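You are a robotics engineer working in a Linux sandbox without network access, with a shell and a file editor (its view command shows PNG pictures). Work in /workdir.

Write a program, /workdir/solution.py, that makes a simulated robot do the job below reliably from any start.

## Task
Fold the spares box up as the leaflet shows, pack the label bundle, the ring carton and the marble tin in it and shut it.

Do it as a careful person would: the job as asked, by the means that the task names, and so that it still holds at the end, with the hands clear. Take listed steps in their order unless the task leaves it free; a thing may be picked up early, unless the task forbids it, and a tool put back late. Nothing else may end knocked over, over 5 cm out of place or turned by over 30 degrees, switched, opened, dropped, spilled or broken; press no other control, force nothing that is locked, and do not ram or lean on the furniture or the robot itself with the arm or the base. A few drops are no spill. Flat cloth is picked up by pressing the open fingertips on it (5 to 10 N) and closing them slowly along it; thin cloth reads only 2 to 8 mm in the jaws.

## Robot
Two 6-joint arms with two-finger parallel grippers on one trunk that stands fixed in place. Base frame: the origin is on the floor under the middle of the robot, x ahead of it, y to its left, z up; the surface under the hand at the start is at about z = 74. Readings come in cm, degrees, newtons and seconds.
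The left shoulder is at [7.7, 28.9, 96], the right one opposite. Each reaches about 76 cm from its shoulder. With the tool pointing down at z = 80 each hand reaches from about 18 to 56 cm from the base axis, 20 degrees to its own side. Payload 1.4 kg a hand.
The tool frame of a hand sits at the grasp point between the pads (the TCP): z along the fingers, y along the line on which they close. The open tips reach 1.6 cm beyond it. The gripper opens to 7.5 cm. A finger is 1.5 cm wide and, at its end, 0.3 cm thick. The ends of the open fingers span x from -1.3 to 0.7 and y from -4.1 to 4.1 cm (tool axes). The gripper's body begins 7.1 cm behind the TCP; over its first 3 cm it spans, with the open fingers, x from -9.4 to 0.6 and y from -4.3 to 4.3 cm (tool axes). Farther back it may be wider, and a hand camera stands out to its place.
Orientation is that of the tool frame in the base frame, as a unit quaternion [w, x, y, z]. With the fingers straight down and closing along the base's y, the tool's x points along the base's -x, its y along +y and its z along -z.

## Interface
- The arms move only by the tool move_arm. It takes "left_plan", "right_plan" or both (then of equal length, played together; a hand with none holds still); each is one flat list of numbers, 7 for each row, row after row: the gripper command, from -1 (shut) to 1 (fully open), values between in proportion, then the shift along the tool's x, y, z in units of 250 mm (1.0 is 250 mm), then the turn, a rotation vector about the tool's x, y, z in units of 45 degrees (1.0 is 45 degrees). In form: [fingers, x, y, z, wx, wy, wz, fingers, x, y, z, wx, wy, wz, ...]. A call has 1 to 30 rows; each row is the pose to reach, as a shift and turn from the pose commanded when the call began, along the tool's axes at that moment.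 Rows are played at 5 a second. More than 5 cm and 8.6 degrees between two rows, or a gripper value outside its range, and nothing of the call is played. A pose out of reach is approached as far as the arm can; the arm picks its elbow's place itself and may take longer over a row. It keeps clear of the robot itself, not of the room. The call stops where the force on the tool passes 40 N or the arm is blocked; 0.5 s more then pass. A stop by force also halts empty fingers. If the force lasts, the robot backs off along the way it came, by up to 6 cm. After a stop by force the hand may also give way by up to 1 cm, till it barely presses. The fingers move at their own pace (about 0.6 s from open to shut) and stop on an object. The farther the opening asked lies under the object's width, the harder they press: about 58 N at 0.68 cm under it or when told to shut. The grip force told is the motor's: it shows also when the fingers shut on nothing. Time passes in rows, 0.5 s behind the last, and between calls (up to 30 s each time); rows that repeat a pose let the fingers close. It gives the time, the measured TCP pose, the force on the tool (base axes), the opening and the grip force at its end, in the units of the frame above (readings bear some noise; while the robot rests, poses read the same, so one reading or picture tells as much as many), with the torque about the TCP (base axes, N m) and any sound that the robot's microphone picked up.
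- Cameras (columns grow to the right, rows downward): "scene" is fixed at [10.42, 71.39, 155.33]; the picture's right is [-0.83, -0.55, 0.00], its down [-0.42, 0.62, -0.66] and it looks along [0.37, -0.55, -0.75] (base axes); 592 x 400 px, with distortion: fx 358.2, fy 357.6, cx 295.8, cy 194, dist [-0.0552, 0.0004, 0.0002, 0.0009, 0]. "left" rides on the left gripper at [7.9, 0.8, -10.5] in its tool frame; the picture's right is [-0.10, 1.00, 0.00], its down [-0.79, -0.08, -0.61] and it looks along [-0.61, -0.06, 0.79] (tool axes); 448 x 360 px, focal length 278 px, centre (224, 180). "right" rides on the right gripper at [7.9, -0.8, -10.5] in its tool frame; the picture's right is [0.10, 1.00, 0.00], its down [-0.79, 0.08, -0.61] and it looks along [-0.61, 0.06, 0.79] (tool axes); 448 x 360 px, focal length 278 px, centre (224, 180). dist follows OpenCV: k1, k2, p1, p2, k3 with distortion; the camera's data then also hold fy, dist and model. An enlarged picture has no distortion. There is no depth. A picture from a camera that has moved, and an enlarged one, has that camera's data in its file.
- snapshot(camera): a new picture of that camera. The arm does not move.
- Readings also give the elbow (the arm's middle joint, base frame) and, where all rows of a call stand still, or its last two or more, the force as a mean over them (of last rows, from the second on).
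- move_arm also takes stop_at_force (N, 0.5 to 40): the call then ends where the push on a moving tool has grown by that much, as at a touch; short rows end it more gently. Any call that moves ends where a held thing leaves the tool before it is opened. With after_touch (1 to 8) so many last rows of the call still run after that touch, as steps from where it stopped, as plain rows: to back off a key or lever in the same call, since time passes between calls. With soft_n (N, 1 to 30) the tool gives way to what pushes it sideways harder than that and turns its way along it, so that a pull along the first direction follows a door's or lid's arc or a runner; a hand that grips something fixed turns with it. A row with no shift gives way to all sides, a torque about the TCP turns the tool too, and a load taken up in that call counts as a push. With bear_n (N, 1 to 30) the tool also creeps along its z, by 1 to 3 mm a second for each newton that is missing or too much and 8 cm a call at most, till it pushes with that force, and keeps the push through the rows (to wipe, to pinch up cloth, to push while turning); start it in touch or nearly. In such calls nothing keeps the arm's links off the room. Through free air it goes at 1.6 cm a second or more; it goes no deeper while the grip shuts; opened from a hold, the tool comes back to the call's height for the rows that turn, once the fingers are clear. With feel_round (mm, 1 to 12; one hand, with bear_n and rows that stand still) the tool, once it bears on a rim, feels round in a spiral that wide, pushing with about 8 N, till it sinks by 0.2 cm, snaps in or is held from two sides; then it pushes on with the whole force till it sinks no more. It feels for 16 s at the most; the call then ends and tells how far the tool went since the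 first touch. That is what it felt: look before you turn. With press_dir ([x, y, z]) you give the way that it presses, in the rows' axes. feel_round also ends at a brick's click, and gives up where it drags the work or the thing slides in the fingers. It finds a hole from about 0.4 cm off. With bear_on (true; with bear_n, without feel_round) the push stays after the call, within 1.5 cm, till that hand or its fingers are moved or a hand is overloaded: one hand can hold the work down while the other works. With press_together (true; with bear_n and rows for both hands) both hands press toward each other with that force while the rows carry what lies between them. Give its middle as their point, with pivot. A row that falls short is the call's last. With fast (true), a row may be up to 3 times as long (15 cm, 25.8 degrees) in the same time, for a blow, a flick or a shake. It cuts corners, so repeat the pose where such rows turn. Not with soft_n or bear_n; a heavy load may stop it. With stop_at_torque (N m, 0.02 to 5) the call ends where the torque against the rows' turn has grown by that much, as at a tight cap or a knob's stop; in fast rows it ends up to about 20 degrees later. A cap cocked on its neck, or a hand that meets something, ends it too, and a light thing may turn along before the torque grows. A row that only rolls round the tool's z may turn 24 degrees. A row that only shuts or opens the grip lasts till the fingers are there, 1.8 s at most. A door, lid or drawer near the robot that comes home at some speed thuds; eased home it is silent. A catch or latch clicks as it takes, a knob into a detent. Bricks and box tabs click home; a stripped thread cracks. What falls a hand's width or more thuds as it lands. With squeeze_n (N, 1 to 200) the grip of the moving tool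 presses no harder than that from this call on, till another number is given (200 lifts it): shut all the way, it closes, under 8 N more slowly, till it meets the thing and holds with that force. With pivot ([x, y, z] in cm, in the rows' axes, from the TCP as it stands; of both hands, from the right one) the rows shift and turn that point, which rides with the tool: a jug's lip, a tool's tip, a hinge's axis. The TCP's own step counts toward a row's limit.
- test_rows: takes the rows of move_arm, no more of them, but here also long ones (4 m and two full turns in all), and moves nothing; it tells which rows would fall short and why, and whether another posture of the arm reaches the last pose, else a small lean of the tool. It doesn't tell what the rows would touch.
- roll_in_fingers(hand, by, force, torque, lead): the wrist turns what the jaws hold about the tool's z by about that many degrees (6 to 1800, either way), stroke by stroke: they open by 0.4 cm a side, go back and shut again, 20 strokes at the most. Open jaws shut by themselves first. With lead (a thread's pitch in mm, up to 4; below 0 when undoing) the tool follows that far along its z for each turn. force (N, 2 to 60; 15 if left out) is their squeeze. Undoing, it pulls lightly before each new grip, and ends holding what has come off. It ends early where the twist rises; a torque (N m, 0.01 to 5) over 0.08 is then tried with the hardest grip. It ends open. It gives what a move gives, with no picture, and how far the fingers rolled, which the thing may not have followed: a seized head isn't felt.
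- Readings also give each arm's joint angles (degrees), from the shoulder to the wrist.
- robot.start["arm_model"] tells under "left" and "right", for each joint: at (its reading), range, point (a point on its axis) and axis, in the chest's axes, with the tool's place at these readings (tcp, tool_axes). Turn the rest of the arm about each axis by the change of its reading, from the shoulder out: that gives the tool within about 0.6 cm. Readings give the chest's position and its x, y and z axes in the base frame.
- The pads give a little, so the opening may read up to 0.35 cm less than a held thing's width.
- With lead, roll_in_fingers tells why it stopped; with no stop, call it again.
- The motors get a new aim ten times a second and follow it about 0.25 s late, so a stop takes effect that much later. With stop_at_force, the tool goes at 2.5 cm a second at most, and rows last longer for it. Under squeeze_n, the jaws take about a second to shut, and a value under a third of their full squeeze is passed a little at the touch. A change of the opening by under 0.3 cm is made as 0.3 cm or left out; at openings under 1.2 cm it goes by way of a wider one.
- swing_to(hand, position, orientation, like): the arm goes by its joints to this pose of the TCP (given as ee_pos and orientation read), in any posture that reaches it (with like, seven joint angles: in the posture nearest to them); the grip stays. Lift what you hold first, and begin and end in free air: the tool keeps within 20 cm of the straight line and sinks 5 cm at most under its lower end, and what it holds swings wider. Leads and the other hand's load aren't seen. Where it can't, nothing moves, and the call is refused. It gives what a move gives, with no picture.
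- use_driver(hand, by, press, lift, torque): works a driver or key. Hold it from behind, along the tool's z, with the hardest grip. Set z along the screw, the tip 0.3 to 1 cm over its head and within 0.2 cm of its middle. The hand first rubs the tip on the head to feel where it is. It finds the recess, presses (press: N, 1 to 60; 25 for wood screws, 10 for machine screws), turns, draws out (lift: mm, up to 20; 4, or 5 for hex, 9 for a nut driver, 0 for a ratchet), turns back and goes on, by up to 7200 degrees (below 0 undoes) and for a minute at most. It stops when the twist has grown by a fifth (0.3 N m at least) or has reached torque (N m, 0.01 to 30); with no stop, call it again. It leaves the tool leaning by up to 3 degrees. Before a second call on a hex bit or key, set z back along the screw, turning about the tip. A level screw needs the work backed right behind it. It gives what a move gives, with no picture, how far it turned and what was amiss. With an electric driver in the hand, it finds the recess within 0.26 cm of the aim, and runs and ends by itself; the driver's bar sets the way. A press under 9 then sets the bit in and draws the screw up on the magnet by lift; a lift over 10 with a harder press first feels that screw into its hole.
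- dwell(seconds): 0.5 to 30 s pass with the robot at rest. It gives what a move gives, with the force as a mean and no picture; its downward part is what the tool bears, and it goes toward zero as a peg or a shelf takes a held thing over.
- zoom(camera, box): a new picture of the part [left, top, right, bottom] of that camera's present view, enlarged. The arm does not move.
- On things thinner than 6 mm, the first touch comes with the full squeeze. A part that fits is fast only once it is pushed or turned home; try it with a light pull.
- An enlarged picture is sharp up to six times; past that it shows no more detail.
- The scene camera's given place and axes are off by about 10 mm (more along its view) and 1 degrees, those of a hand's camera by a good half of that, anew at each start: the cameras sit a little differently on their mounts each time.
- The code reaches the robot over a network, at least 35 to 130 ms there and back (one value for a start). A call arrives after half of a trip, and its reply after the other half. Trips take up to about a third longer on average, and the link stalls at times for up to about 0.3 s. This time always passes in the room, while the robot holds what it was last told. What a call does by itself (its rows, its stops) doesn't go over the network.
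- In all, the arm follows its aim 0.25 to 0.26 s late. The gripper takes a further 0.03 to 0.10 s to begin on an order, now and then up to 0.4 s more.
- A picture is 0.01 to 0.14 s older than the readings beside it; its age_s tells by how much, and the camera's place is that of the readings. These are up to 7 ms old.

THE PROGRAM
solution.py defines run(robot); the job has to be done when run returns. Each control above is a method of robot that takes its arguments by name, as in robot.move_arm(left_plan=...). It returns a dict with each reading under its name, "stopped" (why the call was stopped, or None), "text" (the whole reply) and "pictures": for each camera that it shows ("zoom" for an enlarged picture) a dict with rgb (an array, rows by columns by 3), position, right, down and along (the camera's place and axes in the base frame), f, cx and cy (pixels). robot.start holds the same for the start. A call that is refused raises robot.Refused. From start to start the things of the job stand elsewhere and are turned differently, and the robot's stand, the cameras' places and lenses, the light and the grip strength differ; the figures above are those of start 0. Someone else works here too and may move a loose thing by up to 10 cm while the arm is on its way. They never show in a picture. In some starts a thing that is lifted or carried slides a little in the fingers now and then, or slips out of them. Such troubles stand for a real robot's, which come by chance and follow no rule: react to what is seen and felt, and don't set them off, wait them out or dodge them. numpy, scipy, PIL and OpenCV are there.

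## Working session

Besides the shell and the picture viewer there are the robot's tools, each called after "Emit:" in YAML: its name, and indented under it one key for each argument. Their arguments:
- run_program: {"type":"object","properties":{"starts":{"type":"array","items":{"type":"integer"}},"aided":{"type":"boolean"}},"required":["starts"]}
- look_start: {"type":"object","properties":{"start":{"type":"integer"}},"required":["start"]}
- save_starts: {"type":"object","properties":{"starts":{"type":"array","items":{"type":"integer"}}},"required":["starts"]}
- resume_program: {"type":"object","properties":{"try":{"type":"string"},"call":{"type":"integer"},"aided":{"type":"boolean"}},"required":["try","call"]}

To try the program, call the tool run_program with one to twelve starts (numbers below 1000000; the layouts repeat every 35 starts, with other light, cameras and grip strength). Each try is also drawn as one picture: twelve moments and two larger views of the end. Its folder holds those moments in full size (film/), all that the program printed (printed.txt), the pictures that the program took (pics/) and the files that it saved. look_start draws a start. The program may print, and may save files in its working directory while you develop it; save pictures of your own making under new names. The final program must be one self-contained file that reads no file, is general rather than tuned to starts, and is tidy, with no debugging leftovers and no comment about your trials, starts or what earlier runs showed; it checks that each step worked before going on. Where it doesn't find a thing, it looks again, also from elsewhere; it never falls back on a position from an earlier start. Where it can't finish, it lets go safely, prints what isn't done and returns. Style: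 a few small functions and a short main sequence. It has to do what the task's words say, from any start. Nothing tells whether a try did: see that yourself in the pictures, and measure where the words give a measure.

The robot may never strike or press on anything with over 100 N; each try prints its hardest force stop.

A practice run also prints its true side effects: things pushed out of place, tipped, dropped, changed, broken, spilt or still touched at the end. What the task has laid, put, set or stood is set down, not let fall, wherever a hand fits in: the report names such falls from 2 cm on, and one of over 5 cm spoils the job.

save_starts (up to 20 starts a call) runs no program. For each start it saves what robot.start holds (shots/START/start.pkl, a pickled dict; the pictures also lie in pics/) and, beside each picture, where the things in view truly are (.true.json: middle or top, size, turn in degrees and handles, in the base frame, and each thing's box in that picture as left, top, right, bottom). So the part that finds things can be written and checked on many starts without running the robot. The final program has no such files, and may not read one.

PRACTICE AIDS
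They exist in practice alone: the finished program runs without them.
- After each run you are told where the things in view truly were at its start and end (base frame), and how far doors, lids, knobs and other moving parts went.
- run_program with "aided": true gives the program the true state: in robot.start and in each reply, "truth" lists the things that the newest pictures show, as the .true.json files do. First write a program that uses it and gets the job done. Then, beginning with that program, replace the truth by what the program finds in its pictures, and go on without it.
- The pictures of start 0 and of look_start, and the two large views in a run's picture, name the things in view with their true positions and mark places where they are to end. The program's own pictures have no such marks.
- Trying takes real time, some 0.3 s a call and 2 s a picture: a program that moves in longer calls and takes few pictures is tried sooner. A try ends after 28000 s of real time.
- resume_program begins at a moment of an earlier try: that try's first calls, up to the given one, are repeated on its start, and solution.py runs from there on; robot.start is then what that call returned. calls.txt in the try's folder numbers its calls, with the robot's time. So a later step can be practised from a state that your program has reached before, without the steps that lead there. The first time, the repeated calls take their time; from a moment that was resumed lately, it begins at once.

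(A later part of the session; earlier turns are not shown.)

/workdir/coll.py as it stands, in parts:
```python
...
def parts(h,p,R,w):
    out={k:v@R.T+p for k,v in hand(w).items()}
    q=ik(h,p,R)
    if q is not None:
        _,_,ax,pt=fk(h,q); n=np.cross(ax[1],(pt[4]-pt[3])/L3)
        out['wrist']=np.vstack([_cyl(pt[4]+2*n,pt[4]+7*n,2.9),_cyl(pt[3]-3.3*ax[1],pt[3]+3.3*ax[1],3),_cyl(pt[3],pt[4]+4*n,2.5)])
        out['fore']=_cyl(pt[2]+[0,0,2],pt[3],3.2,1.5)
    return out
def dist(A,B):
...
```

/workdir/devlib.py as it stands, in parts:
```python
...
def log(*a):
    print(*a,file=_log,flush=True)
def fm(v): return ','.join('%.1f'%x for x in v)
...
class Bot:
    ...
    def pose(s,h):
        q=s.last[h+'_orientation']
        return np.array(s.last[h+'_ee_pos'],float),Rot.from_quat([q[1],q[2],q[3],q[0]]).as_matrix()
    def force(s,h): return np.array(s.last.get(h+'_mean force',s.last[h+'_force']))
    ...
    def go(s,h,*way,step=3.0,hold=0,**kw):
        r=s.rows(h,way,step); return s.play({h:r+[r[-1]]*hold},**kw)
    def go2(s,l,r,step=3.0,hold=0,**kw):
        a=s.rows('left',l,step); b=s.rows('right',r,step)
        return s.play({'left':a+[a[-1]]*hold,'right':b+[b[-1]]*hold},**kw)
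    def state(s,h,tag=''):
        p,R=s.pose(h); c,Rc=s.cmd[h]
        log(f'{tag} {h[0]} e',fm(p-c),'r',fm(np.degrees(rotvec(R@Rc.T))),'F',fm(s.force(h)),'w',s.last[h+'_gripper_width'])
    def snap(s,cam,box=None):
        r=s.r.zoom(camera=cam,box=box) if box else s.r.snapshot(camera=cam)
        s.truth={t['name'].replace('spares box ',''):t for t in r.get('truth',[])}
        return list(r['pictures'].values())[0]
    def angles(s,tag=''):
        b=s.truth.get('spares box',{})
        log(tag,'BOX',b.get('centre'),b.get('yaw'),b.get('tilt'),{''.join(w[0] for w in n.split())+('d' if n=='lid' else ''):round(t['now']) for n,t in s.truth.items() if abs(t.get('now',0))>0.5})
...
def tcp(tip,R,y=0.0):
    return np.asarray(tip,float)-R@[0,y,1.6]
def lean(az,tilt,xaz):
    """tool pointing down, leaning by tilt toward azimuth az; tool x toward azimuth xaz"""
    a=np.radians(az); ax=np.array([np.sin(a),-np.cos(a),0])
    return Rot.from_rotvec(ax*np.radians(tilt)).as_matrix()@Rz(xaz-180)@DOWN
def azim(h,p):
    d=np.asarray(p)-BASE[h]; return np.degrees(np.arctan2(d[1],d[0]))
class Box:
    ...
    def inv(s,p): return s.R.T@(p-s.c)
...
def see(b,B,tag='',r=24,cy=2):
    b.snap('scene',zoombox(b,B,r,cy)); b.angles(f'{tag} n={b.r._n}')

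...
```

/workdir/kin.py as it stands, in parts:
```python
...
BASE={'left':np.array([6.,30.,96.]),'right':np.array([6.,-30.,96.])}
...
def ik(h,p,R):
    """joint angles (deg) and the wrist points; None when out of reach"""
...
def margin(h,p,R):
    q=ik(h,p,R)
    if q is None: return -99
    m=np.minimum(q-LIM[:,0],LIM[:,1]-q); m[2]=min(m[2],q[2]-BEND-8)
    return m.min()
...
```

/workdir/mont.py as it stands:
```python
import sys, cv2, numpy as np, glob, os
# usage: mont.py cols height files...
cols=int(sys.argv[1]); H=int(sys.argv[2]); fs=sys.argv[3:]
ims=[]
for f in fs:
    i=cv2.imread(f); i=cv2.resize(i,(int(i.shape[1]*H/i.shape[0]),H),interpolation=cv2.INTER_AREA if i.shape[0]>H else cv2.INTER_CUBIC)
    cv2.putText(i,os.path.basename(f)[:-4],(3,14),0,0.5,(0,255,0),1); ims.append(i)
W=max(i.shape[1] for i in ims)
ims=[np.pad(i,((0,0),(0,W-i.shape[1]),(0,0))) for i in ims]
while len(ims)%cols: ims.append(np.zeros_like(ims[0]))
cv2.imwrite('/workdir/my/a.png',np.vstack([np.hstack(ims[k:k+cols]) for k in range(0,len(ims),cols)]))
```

```bash
cd /workdir; ls; ls runs; cat devlib.py; cat kin.py; cat coll.py; cat last.sh
```

```text
__pycache__
coll.py
devlib.py
kin.py
last.sh
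mont.py
my
pics
rect.py
runs
shots
solution.py
start0
002_start0
003_start9
004_start9
005_start19
006_start19
007_start19
008_start19
009_start19
010_start19
011_start19
012_start19
013_start14
014_start14
015_start14
016_start19
017_start17
import numpy as np, cv2, pickle, json
from scipy.spatial.transform import Rotation as Rot, Slerp
np.set_printoptions(precision=2,suppress=True,linewidth=200)
_log=open('log.txt','w')
def log(*a):
    print(*a,file=_log,flush=True)
def fm(v): return ','.join('%.1f'%x for x in v)
def unit(v):
    v=np.asarray(v,float); return v/np.linalg.norm(v)
def Rz(d): return Rot.from_euler('z',d,degrees=True).as_matrix()
def Rx(d): return Rot.from_euler('x',d,degrees=True).as_matrix()
def Ry(d): return Rot.from_euler('y',d,degrees=True).as_matrix()
def frame(z,x):
    z=unit(z); x=np.asarray(x,float); x=unit(x-z*(x@z)); return np.column_stack([x,np.cross(z,x),z])
DOWN=frame([0,0,-1],[-1,0,0])
def rotvec(R): return Rot.from_matrix(R).as_rotvec()
class Bot:
    def __init__(s,robot):
        s.r=robot; s.last=robot.start
        s.cmd={h:s.pose(h) for h in ('left','right')}
        s.g={h:(1.0 if s.last[h+'_gripper_width']>7.3 else -1.0 if s.last[h+'_gripper_width']<0.7 else s.last[h+'_gripper_width']/3.75-1) for h in ('left','right')}
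        s.n=0; s.rec=[]
    def pose(s,h):
        q=s.last[h+'_orientation']
        return np.array(s.last[h+'_ee_pos'],float),Rot.from_quat([q[1],q[2],q[3],q[0]]).as_matrix()
    def force(s,h): return np.array(s.last.get(h+'_mean force',s.last[h+'_force']))
    def play(s,rows,**kw):
        """rows: {hand:[(p,R,g),...]}"""
        n=max(len(v) for v in rows.values())
        rows={h:v+[v[-1]]*(n-len(v)) for h,v in rows.items()}
        for h,v in rows.items():
            w=min(v,key=lambda r:margin(h,r[0],r[1]))
            if margin(h,w[0],w[1])<1: log('  LIMIT',h,fm(w[0]),ik(h,w[0],w[1]))
        for k in range(0,n,30):
            plans={}
            for h,v in rows.items():
                p0,R0=s.cmd[h]
                plans[h+'_plan']=[float(x) for p,R,g in v[k:k+30] for x in (g,*(R0.T@(p-p0)/25),*(rotvec(R0.T@R)/(np.pi/4)))]
            s.last=s.r.move_arm(**plans,**kw); s.n+=1
            st=s.last['stopped']
            if st:
                log('  STOP',st[:150])
                import re
                m=re.search(r'row (\d+)',st); i=k+(int(m.group(1))-1 if m else 0)
                for h,v in rows.items():
                    a=s.cmd[h] if i==k else v[i-1]; b=v[i]
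                    d=b[0]-a[0]; t=np.clip((s.pose(h)[0]-a[0])@d/max(d@d,1e-9),-3,1)
                    s.cmd[h]=(a[0]+t*d,a[1]@Rot.from_rotvec(max(t,0)*rotvec(a[1].T@b[1])).as_matrix()); s.g[h]=b[2]
                return st
            for h,v in rows.items():
                p,R,g=v[min(k+29,n-1)]; s.cmd[h]=(p,R); s.g[h]=g
            s.rec.append(({h:s.cmd[h] for h in rows},{k:v for k,v in s.last.items() if k not in('pictures','truth')})); pickle.dump(s.rec,open('rec.pkl','wb'))
            if 'short by' in s.last['text']:
                log('  SHORT',[l[:10]+l[l.find('('):] for l in s.last['text'].split('\n') if 'short' in l])
                for h in rows: s.cmd[h]=s.pose(h)
                return 'short'
    def rows(s,h,way,step=3.0,turn=8.0,n=None):
        p0,R0=s.cmd[h]; g0=s.g[h]; out=[]
        for w in way:
            p=np.asarray(w[0],float); R=w[1] if len(w)>1 and w[1] is not None else R0; g=w[2] if len(w)>2 else g0
            rv=rotvec(R0.T@R)
            m=n or max(1,int(np.ceil(max(np.linalg.norm(p-p0)/step,np.degrees(np.linalg.norm(rv))/turn))))
            for i in range(1,m+1):
                out.append((p0+(p-p0)*i/m,R0@Rot.from_rotvec(rv*i/m).as_matrix(),g))
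            p0,R0,g0=p,R,g
        return out
    def go(s,h,*way,step=3.0,hold=0,**kw):
        r=s.rows(h,way,step); return s.play({h:r+[r[-1]]*hold},**kw)
    def go2(s,l,r,step=3.0,hold=0,**kw):
        a=s.rows('left',l,step); b=s.rows('right',r,step)
        return s.play({'left':a+[a[-1]]*hold,'right':b+[b[-1]]*hold},**kw)
    def state(s,h,tag=''):
        p,R=s.pose(h); c,Rc=s.cmd[h]
        log(f'{tag} {h[0]} e',fm(p-c),'r',fm(np.degrees(rotvec(R@Rc.T))),'F',fm(s.force(h)),'w',s.last[h+'_gripper_width'])
    def snap(s,cam,box=None):
        r=s.r.zoom(camera=cam,box=box) if box else s.r.snapshot(camera=cam)
        s.truth={t['name'].replace('spares box ',''):t for t in r.get('truth',[])}
        return list(r['pictures'].values())[0]
    def angles(s,tag=''):
        b=s.truth.get('spares box',{})
        log(tag,'BOX',b.get('centre'),b.get('yaw'),b.get('tilt'),{''.join(w[0] for w in n.split())+('d' if n=='lid' else ''):round(t['now']) for n,t in s.truth.items() if abs(t.get('now',0))>0.5})
from kin import ik, margin, BASE
def tcp(tip,R,y=0.0):
    return np.asarray(tip,float)-R@[0,y,1.6]
def lean(az,tilt,xaz):
    """tool pointing down, leaning by tilt toward azimuth az; tool x toward azimuth xaz"""
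    a=np.radians(az); ax=np.array([np.sin(a),-np.cos(a),0])
    return Rot.from_rotvec(ax*np.radians(tilt)).as_matrix()@Rz(xaz-180)@DOWN
def azim(h,p):
    d=np.asarray(p)-BASE[h]; return np.degrees(np.arctan2(d[1],d[0]))
class Box:
    def __init__(s,c,yaw): s.c=np.array([c[0],c[1],74.0]); s.yaw=yaw; s.R=Rz(yaw)
    def __call__(s,x,y,z=0): return s.c+s.R@[x,y,z]
    def inv(s,p): return s.R.T@(p-s.c)
def zoombox(b,B,r=24,cy=4):
    pic=b.r.start['pictures'].get('scene') if b.r.start.get('pictures') else None
    if pic is None: pic=b.scene if hasattr(b,'scene') else b.snap('scene')
    b.scene=pic
    X=B(0,cy,3); Y=np.array([pic['right'],pic['down'],pic['along']])@(X-pic['position'])
    u,v=pic['f']*Y[:2]/Y[2]+[pic['cx'],pic['cy']]; w=pic['f']*r/Y[2]
    return [int(max(0,u-w)),int(max(0,v-w*0.67)),int(min(592,u+w)),int(min(400,v+w*0.67))]
def see(b,B,tag='',r=24,cy=2):
    b.snap('scene',zoombox(b,B,r,cy)); b.angles(f'{tag} n={b.r._n}')

def truebox(b,B):
    see(b,B); t=b.truth['spares box']; ax=b.truth.get('front wall',{}).get('axis')
    return Box(t['centre'],t['yaw'])
def drag(b,B,c,yaw,n=2):
    for i in range(n):
        T=Box(c,yaw)
        R0=lean(0,0,B.yaw+180); R1=lean(0,0,yaw+180)
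        b.go('left',(tcp(B(0,5,4),R0),R0,1))
        b.go('left',(tcp(B(0,5,-0.8),R0),R0,1),step=1,hold=1)
        d=unit(T(0,5)-B(0,5))*3
        b.go('left',(tcp(T(0,5,-0.8)+d,R1),R1,1),step=1,hold=1); b.state('left','drag')
        b.go('left',(tcp(T(0,5,-0.8),R1),R1,1),(tcp(T(0,5,5),R1),R1,1))
        B=truebox(b,T)
        if np.linalg.norm(B.c-T.c)<1: break
    return B
import numpy as np
from scipy.spatial.transform import Rotation as Rot
LIM=np.array([[-148,173],[-88,118],[2,175],[-88,88],[2,178],[-118,118]],float)
BASE={'left':np.array([6.,30.,96.]),'right':np.array([6.,-30.,96.])}
L1,L2,L3,BEND=26.4,25.22,7.39,13.76
def ik(h,p,R):
    """joint angles (deg) and the wrist points; None when out of reach"""
    W=np.asarray(p)-R@[4.43,0,16.63]-BASE[h]
    a=np.arctan2(W[1],W[0]); e=np.array([np.cos(a),np.sin(a),0]); s=np.array([-np.sin(a),np.cos(a),0])
    z=R[:,2]; side=np.degrees(np.arcsin(np.clip(z@s,-1,1)))
    pitch=np.arctan2(z@e,z[2])%(2*np.pi)
    d=np.array([np.sin(pitch),np.cos(pitch)])
    P=np.array([W@e-2.0,W[2]])-L3*d; D=np.linalg.norm(P)
    c=(D*D-L1*L1-L2*L2)/(2*L1*L2)
    if abs(c)>1: return None
    el=np.arccos(c); q2=np.arctan2(P[0],P[1])-np.arctan2(L2*np.sin(el),L1+L2*np.cos(el))
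    q3=np.degrees(el)+BEND; q2=np.degrees(q2); q4=np.degrees(pitch)-q2-q3
    n=e*np.cos(pitch)-np.array([0,0,1])*np.sin(pitch)
    roll=np.degrees(np.arctan2(np.cross(n,R[:,0])@z,n@R[:,0]))
    sg=-1 if h=='left' else 1
    return np.array([sg*np.degrees(a),q2,q3,q4,90+sg*side*-1 if False else 90-sg*side,sg*roll])
def margin(h,p,R):
    q=ik(h,p,R)
    if q is None: return -99
    m=np.minimum(q-LIM[:,0],LIM[:,1]-q); m[2]=min(m[2],q[2]-BEND-8)
    return m.min()
if __name__=='__main__':
    import pickle
    np.set_printoptions(precision=1,suppress=True)
    for h,p,pose,q in pickle.load(open('runs/005_start19/pics.pkl','rb')):
        if pose: print(h,ik(h,*pose),q)

def fk(h,q):
    """TCP position, rotation, and joint axes/points"""
    sg=-1 if h=='left' else 1
    a,q2,q3,q4,side,roll=np.radians([sg*q[0],q[1],q[2],q[3],sg*(90-q[4]),sg*q[5]])
    e=np.array([np.cos(a),np.sin(a),0]); s=np.array([-np.sin(a),np.cos(a),0]); u=np.array([0,0,1.])
    d=lambda t: e*np.sin(t)+u*np.cos(t)
    p2=BASE[h]+2*e; p3=p2+L1*d(q2); p4=p3+L2*d(q2+q3-np.radians(BEND)); pit=q2+q3+q4; W=p4+L3*d(pit)
    n=d(pit+np.pi/2); z=d(pit)*np.cos(side)+s*np.sin(side)
    x=n*np.cos(roll)+np.cross(z,n)*np.sin(roll); R=np.column_stack([x,np.cross(z,x),z])
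    ax5=np.cross(d(pit),s)*-sg
    return W+R@[4.43,0,16.63],R,np.array([sg*u,s,s,s,ax5,sg*z]),np.array([BASE[h],p2,p3,p4,W,W])
def jac(h,q,at=None):
    p,R,ax,pt=fk(h,q)
    return np.vstack([np.cross(ax,((p if at is None else at)-pt)/100).T,ax.T])
import numpy as np
from kin import *
from scipy.spatial import cKDTree
def _box(x,y,z,d=0.7):
    g=[np.linspace(a,b,max(2,int((b-a)/d)+2)) for a,b in (x,y,z)]
    return np.stack(np.meshgrid(*g),-1).reshape(-1,3)
def _cyl(a,b,r,d=0.8):
    a,b=np.array(a,float),np.array(b,float); z=(b-a)/np.linalg.norm(b-a); x=np.cross(z,[0.3,0.5,0.81]); x/=np.linalg.norm(x); y=np.cross(z,x)
    t=np.linspace(0,2*np.pi,int(6.3*r/d)+3,endpoint=False); s=np.linspace(0,1,int(np.linalg.norm(b-a)/d)+2)
    return (a+s[:,None,None]*(b-a)+r*(np.cos(t)[None,:,None]*x+np.sin(t)[None,:,None]*y)).reshape(-1,3)
H=[0,1,2.5,4.5,6,7,7.6]; XB=[-.7,-1.9,-3.2,-5,-7,-9.6,-9.6]; TH=[.25,.42,.7,1.5,2.1,2.4,2.4]
def finger(w,s):
    P=[]
    for h in np.linspace(0,7.6,20):
        xs=np.linspace(np.interp(h,H,XB),0.6,int((0.6-np.interp(h,H,XB))/0.5)+2)
        for y in (0,np.interp(h,H,TH)): P+=[(x,s*(w/2+y),1.6-h) for x in xs]
    return np.array(P)
_c={}
def hand(w):
    w=round(w*4)/4
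    if w not in _c: _c[w]=dict(fp=finger(w,1),fm=finger(w,-1),body=np.vstack([_box((-9.5,.6),(-4.3,4.3),(-8.7,-7.1)),_box((-9.6,.6),(-2.4-w/2,2.4+w/2),(-7.1,-6)),_cyl((-4.43,0,-8.7),(-4.43,0,-18.5),2.9),_box((-9.5,-7.3),(-1.7,1.7),(-11,-8.7))]),
        cam=np.vstack([_box((7.2,10.2),(-2,2),(-13.4,-10.4)),_cyl((-1.5,0,-12),(8,0,-12),.5)]))
    return _c[w]
def parts(h,p,R,w):
    out={k:v@R.T+p for k,v in hand(w).items()}
    q=ik(h,p,R)
    if q is not None:
        _,_,ax,pt=fk(h,q); n=np.cross(ax[1],(pt[4]-pt[3])/L3)
        out['wrist']=np.vstack([_cyl(pt[4]+2*n,pt[4]+7*n,2.9),_cyl(pt[3]-3.3*ax[1],pt[3]+3.3*ax[1],3),_cyl(pt[3],pt[4]+4*n,2.5)])
        out['fore']=_cyl(pt[2]+[0,0,2],pt[3],3.2,1.5)
    return out
def dist(A,B):
    best=(99,)
    for k,a in A.items():
        t=cKDTree(a)
        for l,b in B.items():
            d=t.query(b,distance_upper_bound=best[0])[0].min()
            if d<best[0]: best=(d,k,l)
    return best
d=$(ls -d /workdir/runs/* | tail -1); cat $d/log.txt
if [ -n "$1" ]; then python3 /workdir/mont.py $1 $2 $(ls $d/pics/*.png | grep -v '/000_' | tail -n ${3:-12}); fi
```

View /workdir/start0/pics/000_scene.png

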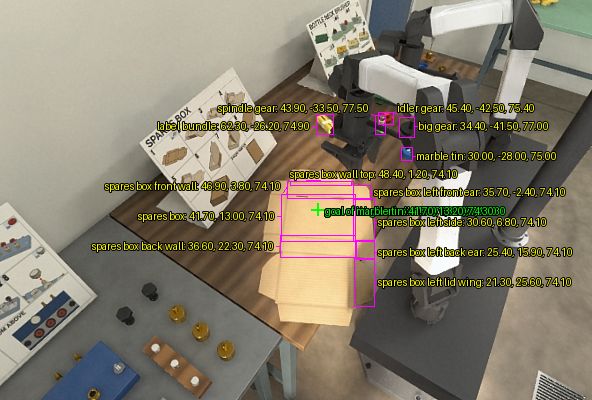

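```bash
cd /workdir; pip list 2>/dev/null | head -30; nproc; free -g | head -2; python3 - <<'E'
import json,pickle
t=json.load(open('shots/13/pics/000_scene.true.json')) if False else None
import glob
print(glob.glob('shots/13/*'),glob.glob('shots/13/pics/*'))
s=pickle.load(open('shots/13/start.pkl','rb')); print(s.keys())
f=[g for g in glob.glob('shots/13/**/*scene.true.json',recursive=True)][0]
T=json.load(open(f))
print(type(T))
for t in (T if isinstance(T,list) else T['things']): print(json.dumps(t)[:330])
E
```

```text
2
               total        used        free      shared  buff/cache   available
Mem:               3           0           3           0           0           3
['shots/13/start.pkl', 'shots/13/pics'] ['shots/13/pics/000_scene.png', 'shots/13/pics/000_left.json', 'shots/13/pics/000_left.png', 'shots/13/pics/000_scene.json', 'shots/13/pics/000_scene.true.json', 'shots/13/pics/000_right.true.json', 'shots/13/pics/000_right.png', 'shots/13/pics/000_left.true.json', 'shots/13/pics/000_right.json']
dict_keys(['stopped', 'text', 't', 'left_ee_pos', 'left_orientation', 'left_force', 'left_moment', 'left_gripper_width', 'left_grasp_force', 'left_joint angles', 'left_elbow', 'right_ee_pos', 'right_orientation', 'right_force', 'right_moment', 'right_gripper_width', 'right_grasp_force', 'right_joint angles', 'right_elbow', 'chest position', 'chest axes', 'pictures', 'arm_model'])
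<class 'dict'>
{"name": "spares box", "centre": [38.7, 3.5, 74.1], "size": [20.3, 15.8, 0.3], "yaw": 2.0, "tilt": 0, "foot_top_z": [74.0, 74.3], "box": [229, 181, 303, 264]}
{"name": "label bundle", "centre": [53.8, -29.9, 74.9], "size": [9.2, 3.7, 1.8], "yaw": -55.0, "tilt": 0, "foot_top_z": [74.0, 75.8], "box": [367, 104, 405, 142]}
{"name": "spares box inside", "top": [38.7, 3.7, 74.3], "size": [17.6, 12.1], "yaw": 2.0}
{"name": "ring carton", "centre": [40.6, -26.4, 75.0], "size": [7.0, 4.6, 2.1], "yaw": 0.0, "tilt": 0, "foot_top_z": [74.0, 76.1], "box": [372, 160, 401, 195]}
{"name": "marble tin", "centre": [29.0, -20.8, 75.0], "size": [5.5, 5.5, 2.1], "yaw": -78.0, "tilt": 0, "foot_top_z": [74.0, 76.1], "box": [362, 217, 388, 243]}
{"name": "spares box left side", "centre": [25.9, 3.0, 74.1], "moves": "turns", "axis": [-0.04, 1.0, 0.0], "pivot": [28.6, 3.1, 74.1], "now": 0.0, "shut_open": [90.0, 0.0], "box": [233, 247, 308, 287]}
{"name": "spares box left back ear", "centre": [25.6, 13.5, 74.1], "handles": [[26.5, 15.8, 74.1]], "moves": "turns", "axis": [1.0, 0.04, 0.0], "pivot": [25.6, 10.6, 74.1], "now": 0.0, "shut_open": [90.0, 0.0], "box": [205, 264, 237, 290]}
{"name": "spares box left front ear", "centre": [26.3, -7.5, 74.1], "handles": [[27.5, -9.7, 74.1]], "moves": "turns", "axis": [-1.0, -0.04, 0.0], "pivot": [26.2, -4.6, 74.1], "now": -0.0, "shut_open": [90.0, 0.0], "box": [302, 241, 333, 269]}
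{"name": "spares box back wall", "centre": [38.3, 14.1, 74.1], "moves": "turns", "axis": [1.0, 0.04, 0.0], "pivot": [38.4, 11.4, 74.1], "now": -0.0, "shut_open": [90.0, 0.0], "box": [190, 179, 231, 269]}
{"name": "spares box front wall", "centre": [39.1, -7.1, 74.1], "moves": "turns", "axis": [-1.0, -0.04, 0.0], "pivot": [39.0, -4.4, 74.1], "now": -0.0, "shut_open": [90.0, 0.0], "box": [286, 156, 328, 247]}
{"name": "spares box wall top", "centre": [39.3, -10.1, 74.1], "moves": "turns", "axis": [-1.0, -0.04, 0.0], "pivot": [39.2, -9.7, 74.1], "now": -0.0, "shut_open": [90.0, 0.0], "box": [304, 157, 329, 239]}
{"name": "spindle gear", "centre": [38.9, -38.5, 77.5], "size": [4.1, 4.1, 7.1], "yaw": -90.0, "tilt": 0, "foot_top_z": [74.0, 81.1], "box": [429, 167, 449, 185]}
{"name": "spares box left lid wing", "centre": [26.2, 24.0, 74.1], "handles": [[24.5, 25.2, 74.1]], "moves": "turns", "axis": [-0.04, 1.0, 0.0], "pivot": [28.3, 23.8, 74.1], "now": 0.0, "shut_open": [90.0, 0.0], "box": [162, 267, 204, 299]}
{"name": "spares box inner wall", "centre": [39.4, -13.0, 74.1], "handles": [[39.4, -14.8, 74.1]], "moves": "turns", "axis": [-1.0, -0.04, 0.0], "pivot": [39.3, -10.4, 74.1], "now": -0.0, "shut_open": [90.0, 0.0], "box": [308, 153, 352, 239]}
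{"name": "spares box lid", "centre": [38.0, 24.1, 74.1], "moves": "turns", "axis": [1.0, 0.04, 0.0], "pivot": [38.2, 16.7, 74.1], "now": 0.0, "shut_open": [90.0, 0.0], "box": [126, 184, 206, 271]}
{"name": "big gear", "centre": [29.4, -46.5, 77.0], "size": [8.3, 8.3, 6.1], "yaw": -90.0, "tilt": 0, "foot_top_z": [74.0, 80.1], "box": [466, 188, 506, 227]}
```

```bash
cd /workdir; cat > mock.py <<'E'
"""kinematic stand-in for the robot: checks reach, row sizes, hand-hand, hand-chest and hand-table clearance"""
import sys,pickle,json,os,glob,importlib.util,numpy as np
from scipy.spatial.transform import Rotation as Rot
sys.path.insert(0,'/workdir')
from kin import *; import coll
class Refused(Exception): pass
class Mock:
    Refused=Refused
    def __init__(s,n,start=None):
        s.start=start or pickle.load(open(f'/workdir/shots/{n}/start.pkl','rb')); s.pics=pickle.load(open(f'/workdir/shots/{n}/start.pkl','rb'))['pictures']
        T={}
        for f in glob.glob(f'/workdir/shots/{n}/pics/*.true.json'):
            t=json.load(open(f)); T.update({x['name']:x for x in (t if isinstance(t,list) else t['things'])})
        s.start['truth']=list(T.values()); s._n=0; s.P={}; s.w={}
        for h in BASE:
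            q=s.start[h+'_orientation']; s.P[h]=(np.array(s.start[h+'_ee_pos']),Rot.from_quat([*q[1:],q[0]]).as_matrix()); s.w[h]=s.start[h+'_gripper_width']
    def reply(s):
        r={k:v for k,v in s.start.items()}; r['text']=''; r['stopped']=None
        for h in BASE:
            q=Rot.from_matrix(s.P[h][1]).as_quat(); r[h+'_ee_pos']=list(s.P[h][0]); r[h+'_orientation']=[q[3],*q[:3]]; r[h+'_gripper_width']=s.w[h]
        return r
    def move_arm(s,left_plan=None,right_plan=None,**kw):
        s._n+=1; pl={h:np.reshape(v,(-1,7)) for h,v in (('left',left_plan),('right',right_plan)) if v is not None}
        P0=dict(s.P); bad={}
        def note(k,v,*a):
            if k not in bad or v<bad[k][0]: bad[k]=(round(float(v),1),*a)
        n=len(next(iter(pl.values())))
        for i in range(n):
            for h,v in pl.items():
                p0,R0=P0[h]; p=p0+R0@v[i,1:4]*25; R=R0@Rot.from_rotvec(v[i,4:]*np.pi/4).as_matrix()
                if np.linalg.norm(p-s.P[h][0])>5.001 or np.degrees(Rot.from_matrix(s.P[h][1].T@R).magnitude())>8.6: note('STEP '+h,-1,i)
                s.P[h]=(p,R); s.w[h]=(v[i,0]+1)*3.75
                m=margin(h,p,R)
                if m<3: note('limit '+h,m,i,np.round(p,0),None if ik(h,p,R) is None else ik(h,p,R).round())
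            if i%2 and i<n-1: continue
            A={h:coll.parts(h,*s.P[h],s.w[h]) for h in BASE}
            d=coll.dist(A['left'],A['right'])
            if d[0]<1.5: note('hands',d[0],i,*d[1:])
            for h in pl:
                for k,X in A[h].items():
                    if k[0]!='f' or k=='fore':
                        if X[:,2].min()<75.5: note('table '+h,X[:,2].min()-74,i,k)
                    Y=X[abs(X[:,1])<22]
                    if len(Y) and Y[:,0].min()<14 and k!='fore': note('chest '+h,Y[:,0].min(),i,k,Y[Y[:,0].argmin()].round())
        for k,v in bad.items(): print('call',s._n,k,*v)
        return s.reply()
    def snapshot(s,camera): s._n+=1; r=s.reply(); r['pictures']={camera:s.pics[camera]}; return r
    def zoom(s,camera,box): return s.snapshot(camera)
    def dwell(s,seconds): s._n+=1; return s.reply()
if __name__=='__main__':
    os.makedirs('/workdir/tmp',exist_ok=True); os.chdir('/workdir/tmp')
    for n in sys.argv[1:]:
        sp=importlib.util.spec_from_file_location('solution','/workdir/solution.py'); m=importlib.util.module_from_spec(sp); sp.loader.exec_module(m)
        r=Mock(int(n)); m.run(r); print('start',n,'calls',r._n)
E
cat > solution.py <<'E'
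import sys; sys.path.insert(0,'/workdir')
from devlib import *
def run(robot):
    b=Bot(robot)
    t={x['name']:x for x in robot.start['truth']}['spares box']; B=Box(t['centre'],t['yaw'])
    # hold
    H=B(0,3); Rh=lean(0,0,azim('left',H)+180)
    # scoop front flap with the lower finger
    def S(l): return lean(B.yaw+90,l,B.yaw+180)
    w=3.0; g=w/3.75-1
    def T(x,y,z,l): 
        R=S(l); sg=1 if R[2,1]<0 else -1
        return (tcp(B(x,y,z),R,sg*w/2),R,g)
    b.go2([(tcp(H+[0,0,5],Rh),Rh,1)],[T(0,-21.5,12,10),T(0,-21.5,5,40)])
    b.go('left',(tcp(H+[0,0,-1.2],Rh),Rh,1),step=1,hold=2); b.state('left','hold')
    for z in (1.5,1,.5,0,-.5):
        b.go('right',T(0,-21,z,40),step=1,hold=1); b.state('right',f'z{z}')
    see(b,B,'down')
    for y,z in ((-19.5,0),(-18.5,0),(-17.5,0.3),(-17,1),(-16.5,2),(-16,3)):
        b.go('right',T(0,y,z,40),step=.5,hold=1); b.state('right',f'y{y} z{z}'); b.snap('right'); b.angles()
E
python3 mock.py 13
```

```text
start 13 calls 20
```

Emit:
run_program:
  starts: [13]
  aided: true

```text
start 13: the program ran to its end; ended at 21 s after 20 calls; force stops 0; side effects: sp box is still touched; picture: runs/018_start13/film.png
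truly, at the start (base frame, cm): spares box middle [38.7, 3.5, 74.1], turned 2.0 degrees; label bundle middle [53.8, -29.9, 74.9], turned -55.0 degrees; spares box inside top [38.7, 3.7, 74.3], turned 2.0 degrees; ring carton middle [40.6, -26.4, 75.0], turned 0.0 degrees; marble tin middle [29.0, -20.8, 75.0], turned -78.0 degrees; spares box left side middle [25.9, 3.0, 74.1], turned to 0.0 degrees (shut 90.0, open 0.0); spares box left back ear middle [25.6, 13.5, 74.1], turned to 0.0 degrees (shut 90.0, open 0.0); spares box left front ear middle [26.3, -7.5, 74.1], turned to -0.0 degrees (shut 90.0, open 0.0); spares box back wall middle [38.3, 14.1, 74.1], turned to -0.0 degrees (shut 90.0, open 0.0); spares box front wall middle [39.1, -7.1, 74.1], turned to -0.0 degrees (shut 90.0, open 0.0); spares box wall top middle [39.3, -10.1, 74.1], turned to -0.0 degrees (shut 90.0, open 0.0); spindle gear middle [38.9, -38.5, 77.5], turned -90.0 degrees; spares box left lid wing middle [26.2, 24.0, 74.1], turned to 0.0 degrees (shut 90.0, open 0.0); spares box inner wall middle [39.4, -13.0, 74.1], turned to -0.0 degrees (shut 90.0, open 0.0); spares box lid middle [38.0, 24.1, 74.1], turned to 0.0 degrees (shut 90.0, open 0.0); big gear middle [29.4, -46.5, 77.0], turned -90.0 degrees
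truly, at the end (base frame, cm): spares box middle [38.7, 3.5, 74.1], turned 2.0 degrees; label bundle middle [53.8, -29.9, 74.9], turned -55.0 degrees; spares box inside top [38.7, 3.7, 74.3], turned 2.0 degrees; ring carton middle [40.6, -26.4, 75.0], turned 0.0 degrees; marble tin middle [29.0, -20.8, 75.0], turned -78.0 degrees; spares box inner wall middle [39.4, -13.0, 74.2], turned to -0.0 degrees (shut 90.0, open 0.0); spares box wall top middle [39.3, -10.0, 74.2], turned to -0.0 degrees (shut 90.0, open 0.0); spares box front wall middle [39.1, -7.0, 74.2], turned to 0.0 degrees (shut 90.0, open 0.0); spares box back wall middle [38.3, 14.1, 74.1], turned to 0.0 degrees (shut 90.0, open 0.0); spares box right side middle [51.5, 4.0, 74.2], turned to 0.0 degrees (shut 90.0, open 0.0); spares box left side middle [25.9, 3.0, 74.2], turned to 0.0 degrees (shut 90.0, open 0.0); spares box right front ear middle [51.9, -6.5, 74.2], turned to 0.0 degrees (shut 90.0, open 0.0); spares box left front ear middle [26.4, -7.5, 74.2], turned to 0.0 degrees (shut 90.0, open 0.0); spares box right back ear middle [51.1, 14.5, 74.2], turned to 0.0 degrees (shut 90.0, open 0.0); spares box left back ear middle [25.5, 13.5, 74.2], turned to 0.0 degrees (shut 90.0, open 0.0); spares box lid middle [37.9, 24.1, 74.1], turned to -0.0 degrees (shut 90.0, open 0.0)
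truly, parts that move: spares box left side turns from 90 (shut) to 0 (open) degrees: 0 at the start, 0 to 0 on the way, 0 at the end; spares box left back ear turns from 90 (shut) to 0 (open) degrees: 0 at the start, 0 to 0 on the way, 0 at the end; spares box left front ear turns from 90 (shut) to 0 (open) degrees: -0 at the start, -0 to -0 on the way, 0 at the end; spares box back wall turns from 90 (shut) to 0 (open) degrees: -0 at the start, -0 to -0 on the way, 0 at the end; spares box front wall turns from 90 (shut) to 0 (open) degrees: -0 at the start, -0 to -0 on the way, 0 at the end; spares box wall top turns from 90 (shut) to 0 (open) degrees: -0 at the start, -0 to -0 on the way, -0 at the end; spares box left lid wing turns from 90 (shut) to 0 (open) degrees: 0 at the start, 0 to 0 on the way, 0 at the end; spares box inner wall turns from 90 (shut) to 0 (open) degrees: -0 at the start, -0 to -0 on the way, -0 at the end
```

```bash
cd /workdir; ./last.sh 4 270 8
```

```text
hold l e 0.4,-0.4,1.7 r -0.2,-0.8,0.2 F -1.1,0.6,5.2 w 7.5
z1.5 r e 0.6,-0.4,0.7 r -0.9,-1.3,-0.1 F 0.0,-1.4,2.6 w 3.0
z1 r e 0.7,-0.4,0.7 r -0.9,-1.4,-0.1 F 0.3,-0.6,1.8 w 3.0
z0.5 r e 0.6,-0.4,0.7 r -0.9,-1.3,-0.1 F 0.3,-1.1,1.6 w 3.0
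z0 r e 0.6,-0.4,0.7 r -0.9,-1.3,-0.1 F 0.5,-0.1,1.4 w 3.0
z-0.5 r e 0.6,-0.3,0.8 r -0.9,-1.3,-0.1 F 0.0,-1.6,4.7 w 3.0
down n=9 BOX [38.7, 3.5, 74.1] 2.0 0 {}
y-19.5 z0 r e 0.8,-1.2,0.4 r -1.1,-0.9,-1.0 F 2.0,-4.4,3.8 w 3.0
 BOX [38.7, 3.5, 74.1] 2.0 0 {}
y-18.5 z0 r e 0.9,-1.0,0.4 r -1.3,-1.4,-0.7 F 1.4,-3.9,3.1 w 3.0
 BOX [38.7, 3.5, 74.1] 2.0 0 {}
y-17.5 z0.3 r e 0.7,-0.8,0.2 r -1.3,-1.2,-0.4 F 1.5,-2.3,1.3 w 3.0
 BOX [38.7, 3.5, 74.1] 2.0 0 {}
y-17 z1 r e 0.6,-1.2,-0.4 r -1.3,-0.9,-0.6 F 3.9,-4.3,1.1 w 3.03
 BOX [38.7, 3.5, 74.1] 2.0 0 {}
y-16.5 z2 r e 0.1,-0.4,-0.8 r -1.2,-0.1,0.3 F 2.8,0.5,-1.4 w 3.0
 BOX [38.7, 3.5, 74.1] 2.0 0 {}
y-16 z3 r e 0.2,-0.6,-1.1 r -1.1,-0.0,-0.0 F 3.0,-0.3,-1.7 w 3.0
 BOX [38.7, 3.5, 74.1] 2.0 0 {}
```

View /workdir/my/a.png

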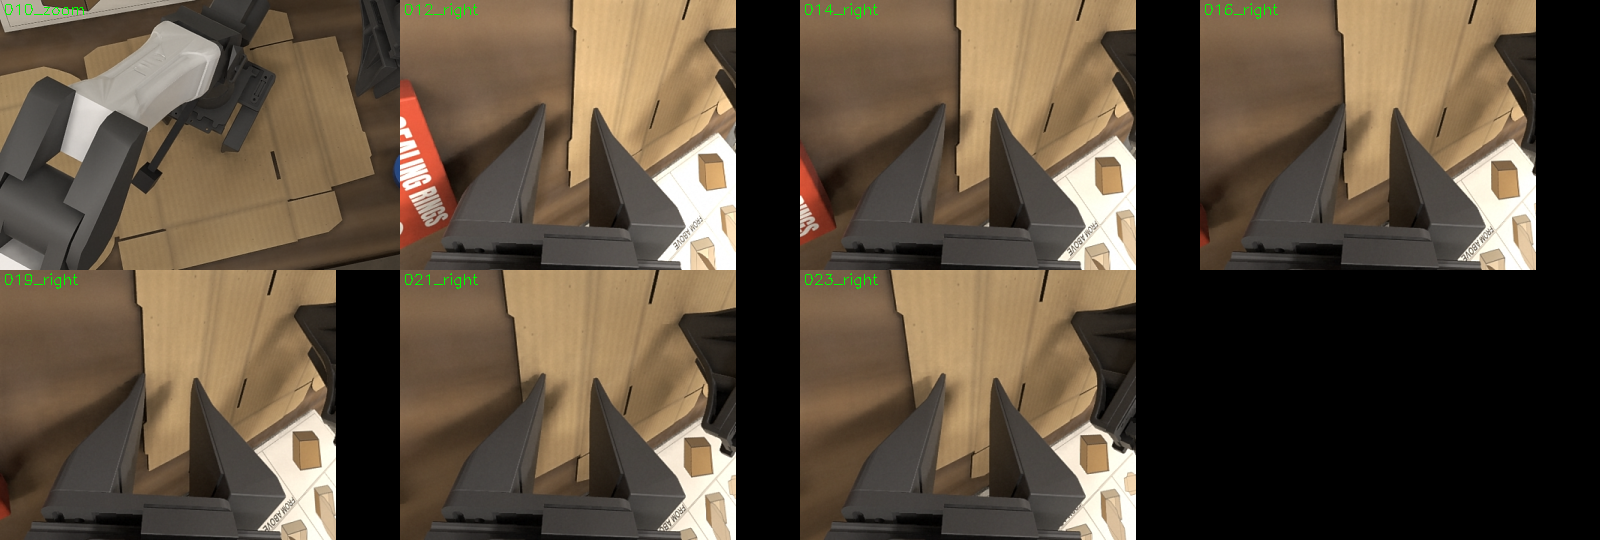

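```bash
cd /workdir; cat > solution.py <<'E'
import sys; sys.path.insert(0,'/workdir')
from devlib import *
def run(robot):
    b=Bot(robot)
    t={x['name']:x for x in robot.start['truth']}['spares box']; B=Box(t['centre'],t['yaw'])
    H=B(0,3); Rh=lean(0,0,azim('left',H)+180)
    def S(l): return lean(B.yaw+90,l,B.yaw+180)
    w=3.0; g=w/3.75-1
    def T(x,y,z,l): 
        R=S(l); sg=1 if R[2,1]<0 else -1
        return (tcp(B(x,y,z),R,sg*w/2),R,g)
    def tip(tag):
        p,R=b.pose('right'); sg=1 if R[2,1]<0 else -1
        b.snap('right'); b.angles(f"{tag} tip {fm(B.inv(p+R@[0,sg*w/2,1.6]))} F {fm(b.force('right'))}")
    b.go2([(tcp(H+[0,0,5],Rh),Rh,1)],[T(0,-21,12,10),T(0,-21,5,40)])
    b.go('left',(tcp(H+[0,0,0],Rh),Rh,1),step=1,hold=2); b.state('left','hold')
    r=robot.move_arm(left_plan=[1,0,0,0,0,0,0]*5,bear_n=15,bear_on=True); log(r['text'][:900]); b.last=r; b.state('left','hold')
    b.go('right',T(0,-21,-.5,40),step=1,hold=1); tip('down')
    for y,z in ((-18,-.3),(-16.5,-.3),(-16,0),(-16,.5),(-16,1),(-15.5,1.5),(-15,2.5)):
        b.go('right',T(0,y,z,40),step=.5,hold=1); tip(f'y{y} z{z}')
    b.state('left','hold')
E
python3 mock.py 13
```

```text
start 13 calls 19
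```

Emit:
run_program:
  starts: [13]
  aided: true

```text
start 13: the program ran to its end; ended at 20 s after 19 calls; force stops 0; side effects: sp box is still touched; sp box inner is still touched; picture: runs/019_start13/film.png
truly, at the start (base frame, cm): spares box middle [38.7, 3.5, 74.1], turned 2.0 degrees; label bundle middle [53.8, -29.9, 74.9], turned -55.0 degrees; spares box inside top [38.7, 3.7, 74.3], turned 2.0 degrees; ring carton middle [40.6, -26.4, 75.0], turned 0.0 degrees; marble tin middle [29.0, -20.8, 75.0], turned -78.0 degrees; spares box left side middle [25.9, 3.0, 74.1], turned to 0.0 degrees (shut 90.0, open 0.0); spares box left back ear middle [25.6, 13.5, 74.1], turned to 0.0 degrees (shut 90.0, open 0.0); spares box left front ear middle [26.3, -7.5, 74.1], turned to -0.0 degrees (shut 90.0, open 0.0); spares box back wall middle [38.3, 14.1, 74.1], turned to -0.0 degrees (shut 90.0, open 0.0); spares box front wall middle [39.1, -7.1, 74.1], turned to -0.0 degrees (shut 90.0, open 0.0); spares box wall top middle [39.3, -10.1, 74.1], turned to -0.0 degrees (shut 90.0, open 0.0); spindle gear middle [38.9, -38.5, 77.5], turned -90.0 degrees; spares box left lid wing middle [26.2, 24.0, 74.1], turned to 0.0 degrees (shut 90.0, open 0.0); spares box inner wall middle [39.4, -13.0, 74.1], turned to -0.0 degrees (shut 90.0, open 0.0); spares box lid middle [38.0, 24.1, 74.1], turned to 0.0 degrees (shut 90.0, open 0.0); big gear middle [29.4, -46.5, 77.0], turned -90.0 degrees
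truly, at the end (base frame, cm): spares box middle [38.7, 3.6, 74.1], turned 2.0 degrees; label bundle middle [53.8, -29.9, 74.9], turned -55.0 degrees; spares box inside top [38.7, 3.7, 74.3], turned 2.0 degrees; ring carton middle [40.6, -26.4, 75.0], turned 0.0 degrees; marble tin middle [29.0, -20.8, 75.0], turned -78.0 degrees; spares box inner wall middle [39.4, -12.9, 74.2], turned to 0.0 degrees (shut 90.0, open 0.0); spares box wall top middle [39.3, -10.0, 74.2], turned to 0.0 degrees (shut 90.0, open 0.0); spares box front wall middle [39.2, -7.0, 74.2], turned to 0.0 degrees (shut 90.0, open 0.0); spares box back wall middle [38.3, 14.1, 74.1], turned to 0.0 degrees (shut 90.0, open 0.0); spares box right side middle [51.6, 4.1, 74.2], turned to 0.0 degrees (shut 90.0, open 0.0); spares box left side middle [25.9, 3.0, 74.2], turned to 0.0 degrees (shut 90.0, open 0.0); spares box right front ear middle [52.0, -6.4, 74.2], turned to 0.0 degrees (shut 90.0, open 0.0); spares box right back ear middle [51.1, 14.6, 74.2], turned to 0.0 degrees (shut 90.0, open 0.0); spares box left front ear middle [26.4, -7.5, 74.2], turned to 0.0 degrees (shut 90.0, open 0.0); spares box left back ear middle [25.5, 13.5, 74.2], turned to 0.0 degrees (shut 90.0, open 0.0); spares box lid middle [37.9, 24.2, 74.1], turned to -0.0 degrees (shut 90.0, open 0.0)
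truly, parts that move: spares box left side turns from 90 (shut) to 0 (open) degrees: 0 at the start, 0 to 0 on the way, 0 at the end; spares box left back ear turns from 90 (shut) to 0 (open) degrees: 0 at the start, 0 to 0 on the way, 0 at the end; spares box left front ear turns from 90 (shut) to 0 (open) degrees: -0 at the start, -0 to -0 on the way, 0 at the end; spares box back wall turns from 90 (shut) to 0 (open) degrees: -0 at the start, -0 to -0 on the way, 0 at the end; spares box front wall turns from 90 (shut) to 0 (open) degrees: -0 at the start, -0 to -0 on the way, 0 at the end; spares box wall top turns from 90 (shut) to 0 (open) degrees: -0 at the start, -0 to -0 on the way, 0 at the end; spares box left lid wing turns from 90 (shut) to 0 (open) degrees: 0 at the start, 0 to 0 on the way, 0 at the end; spares box inner wall turns from 90 (shut) to 0 (open) degrees: -0 at the start, -0 to -0 on the way, 0 at the end
```

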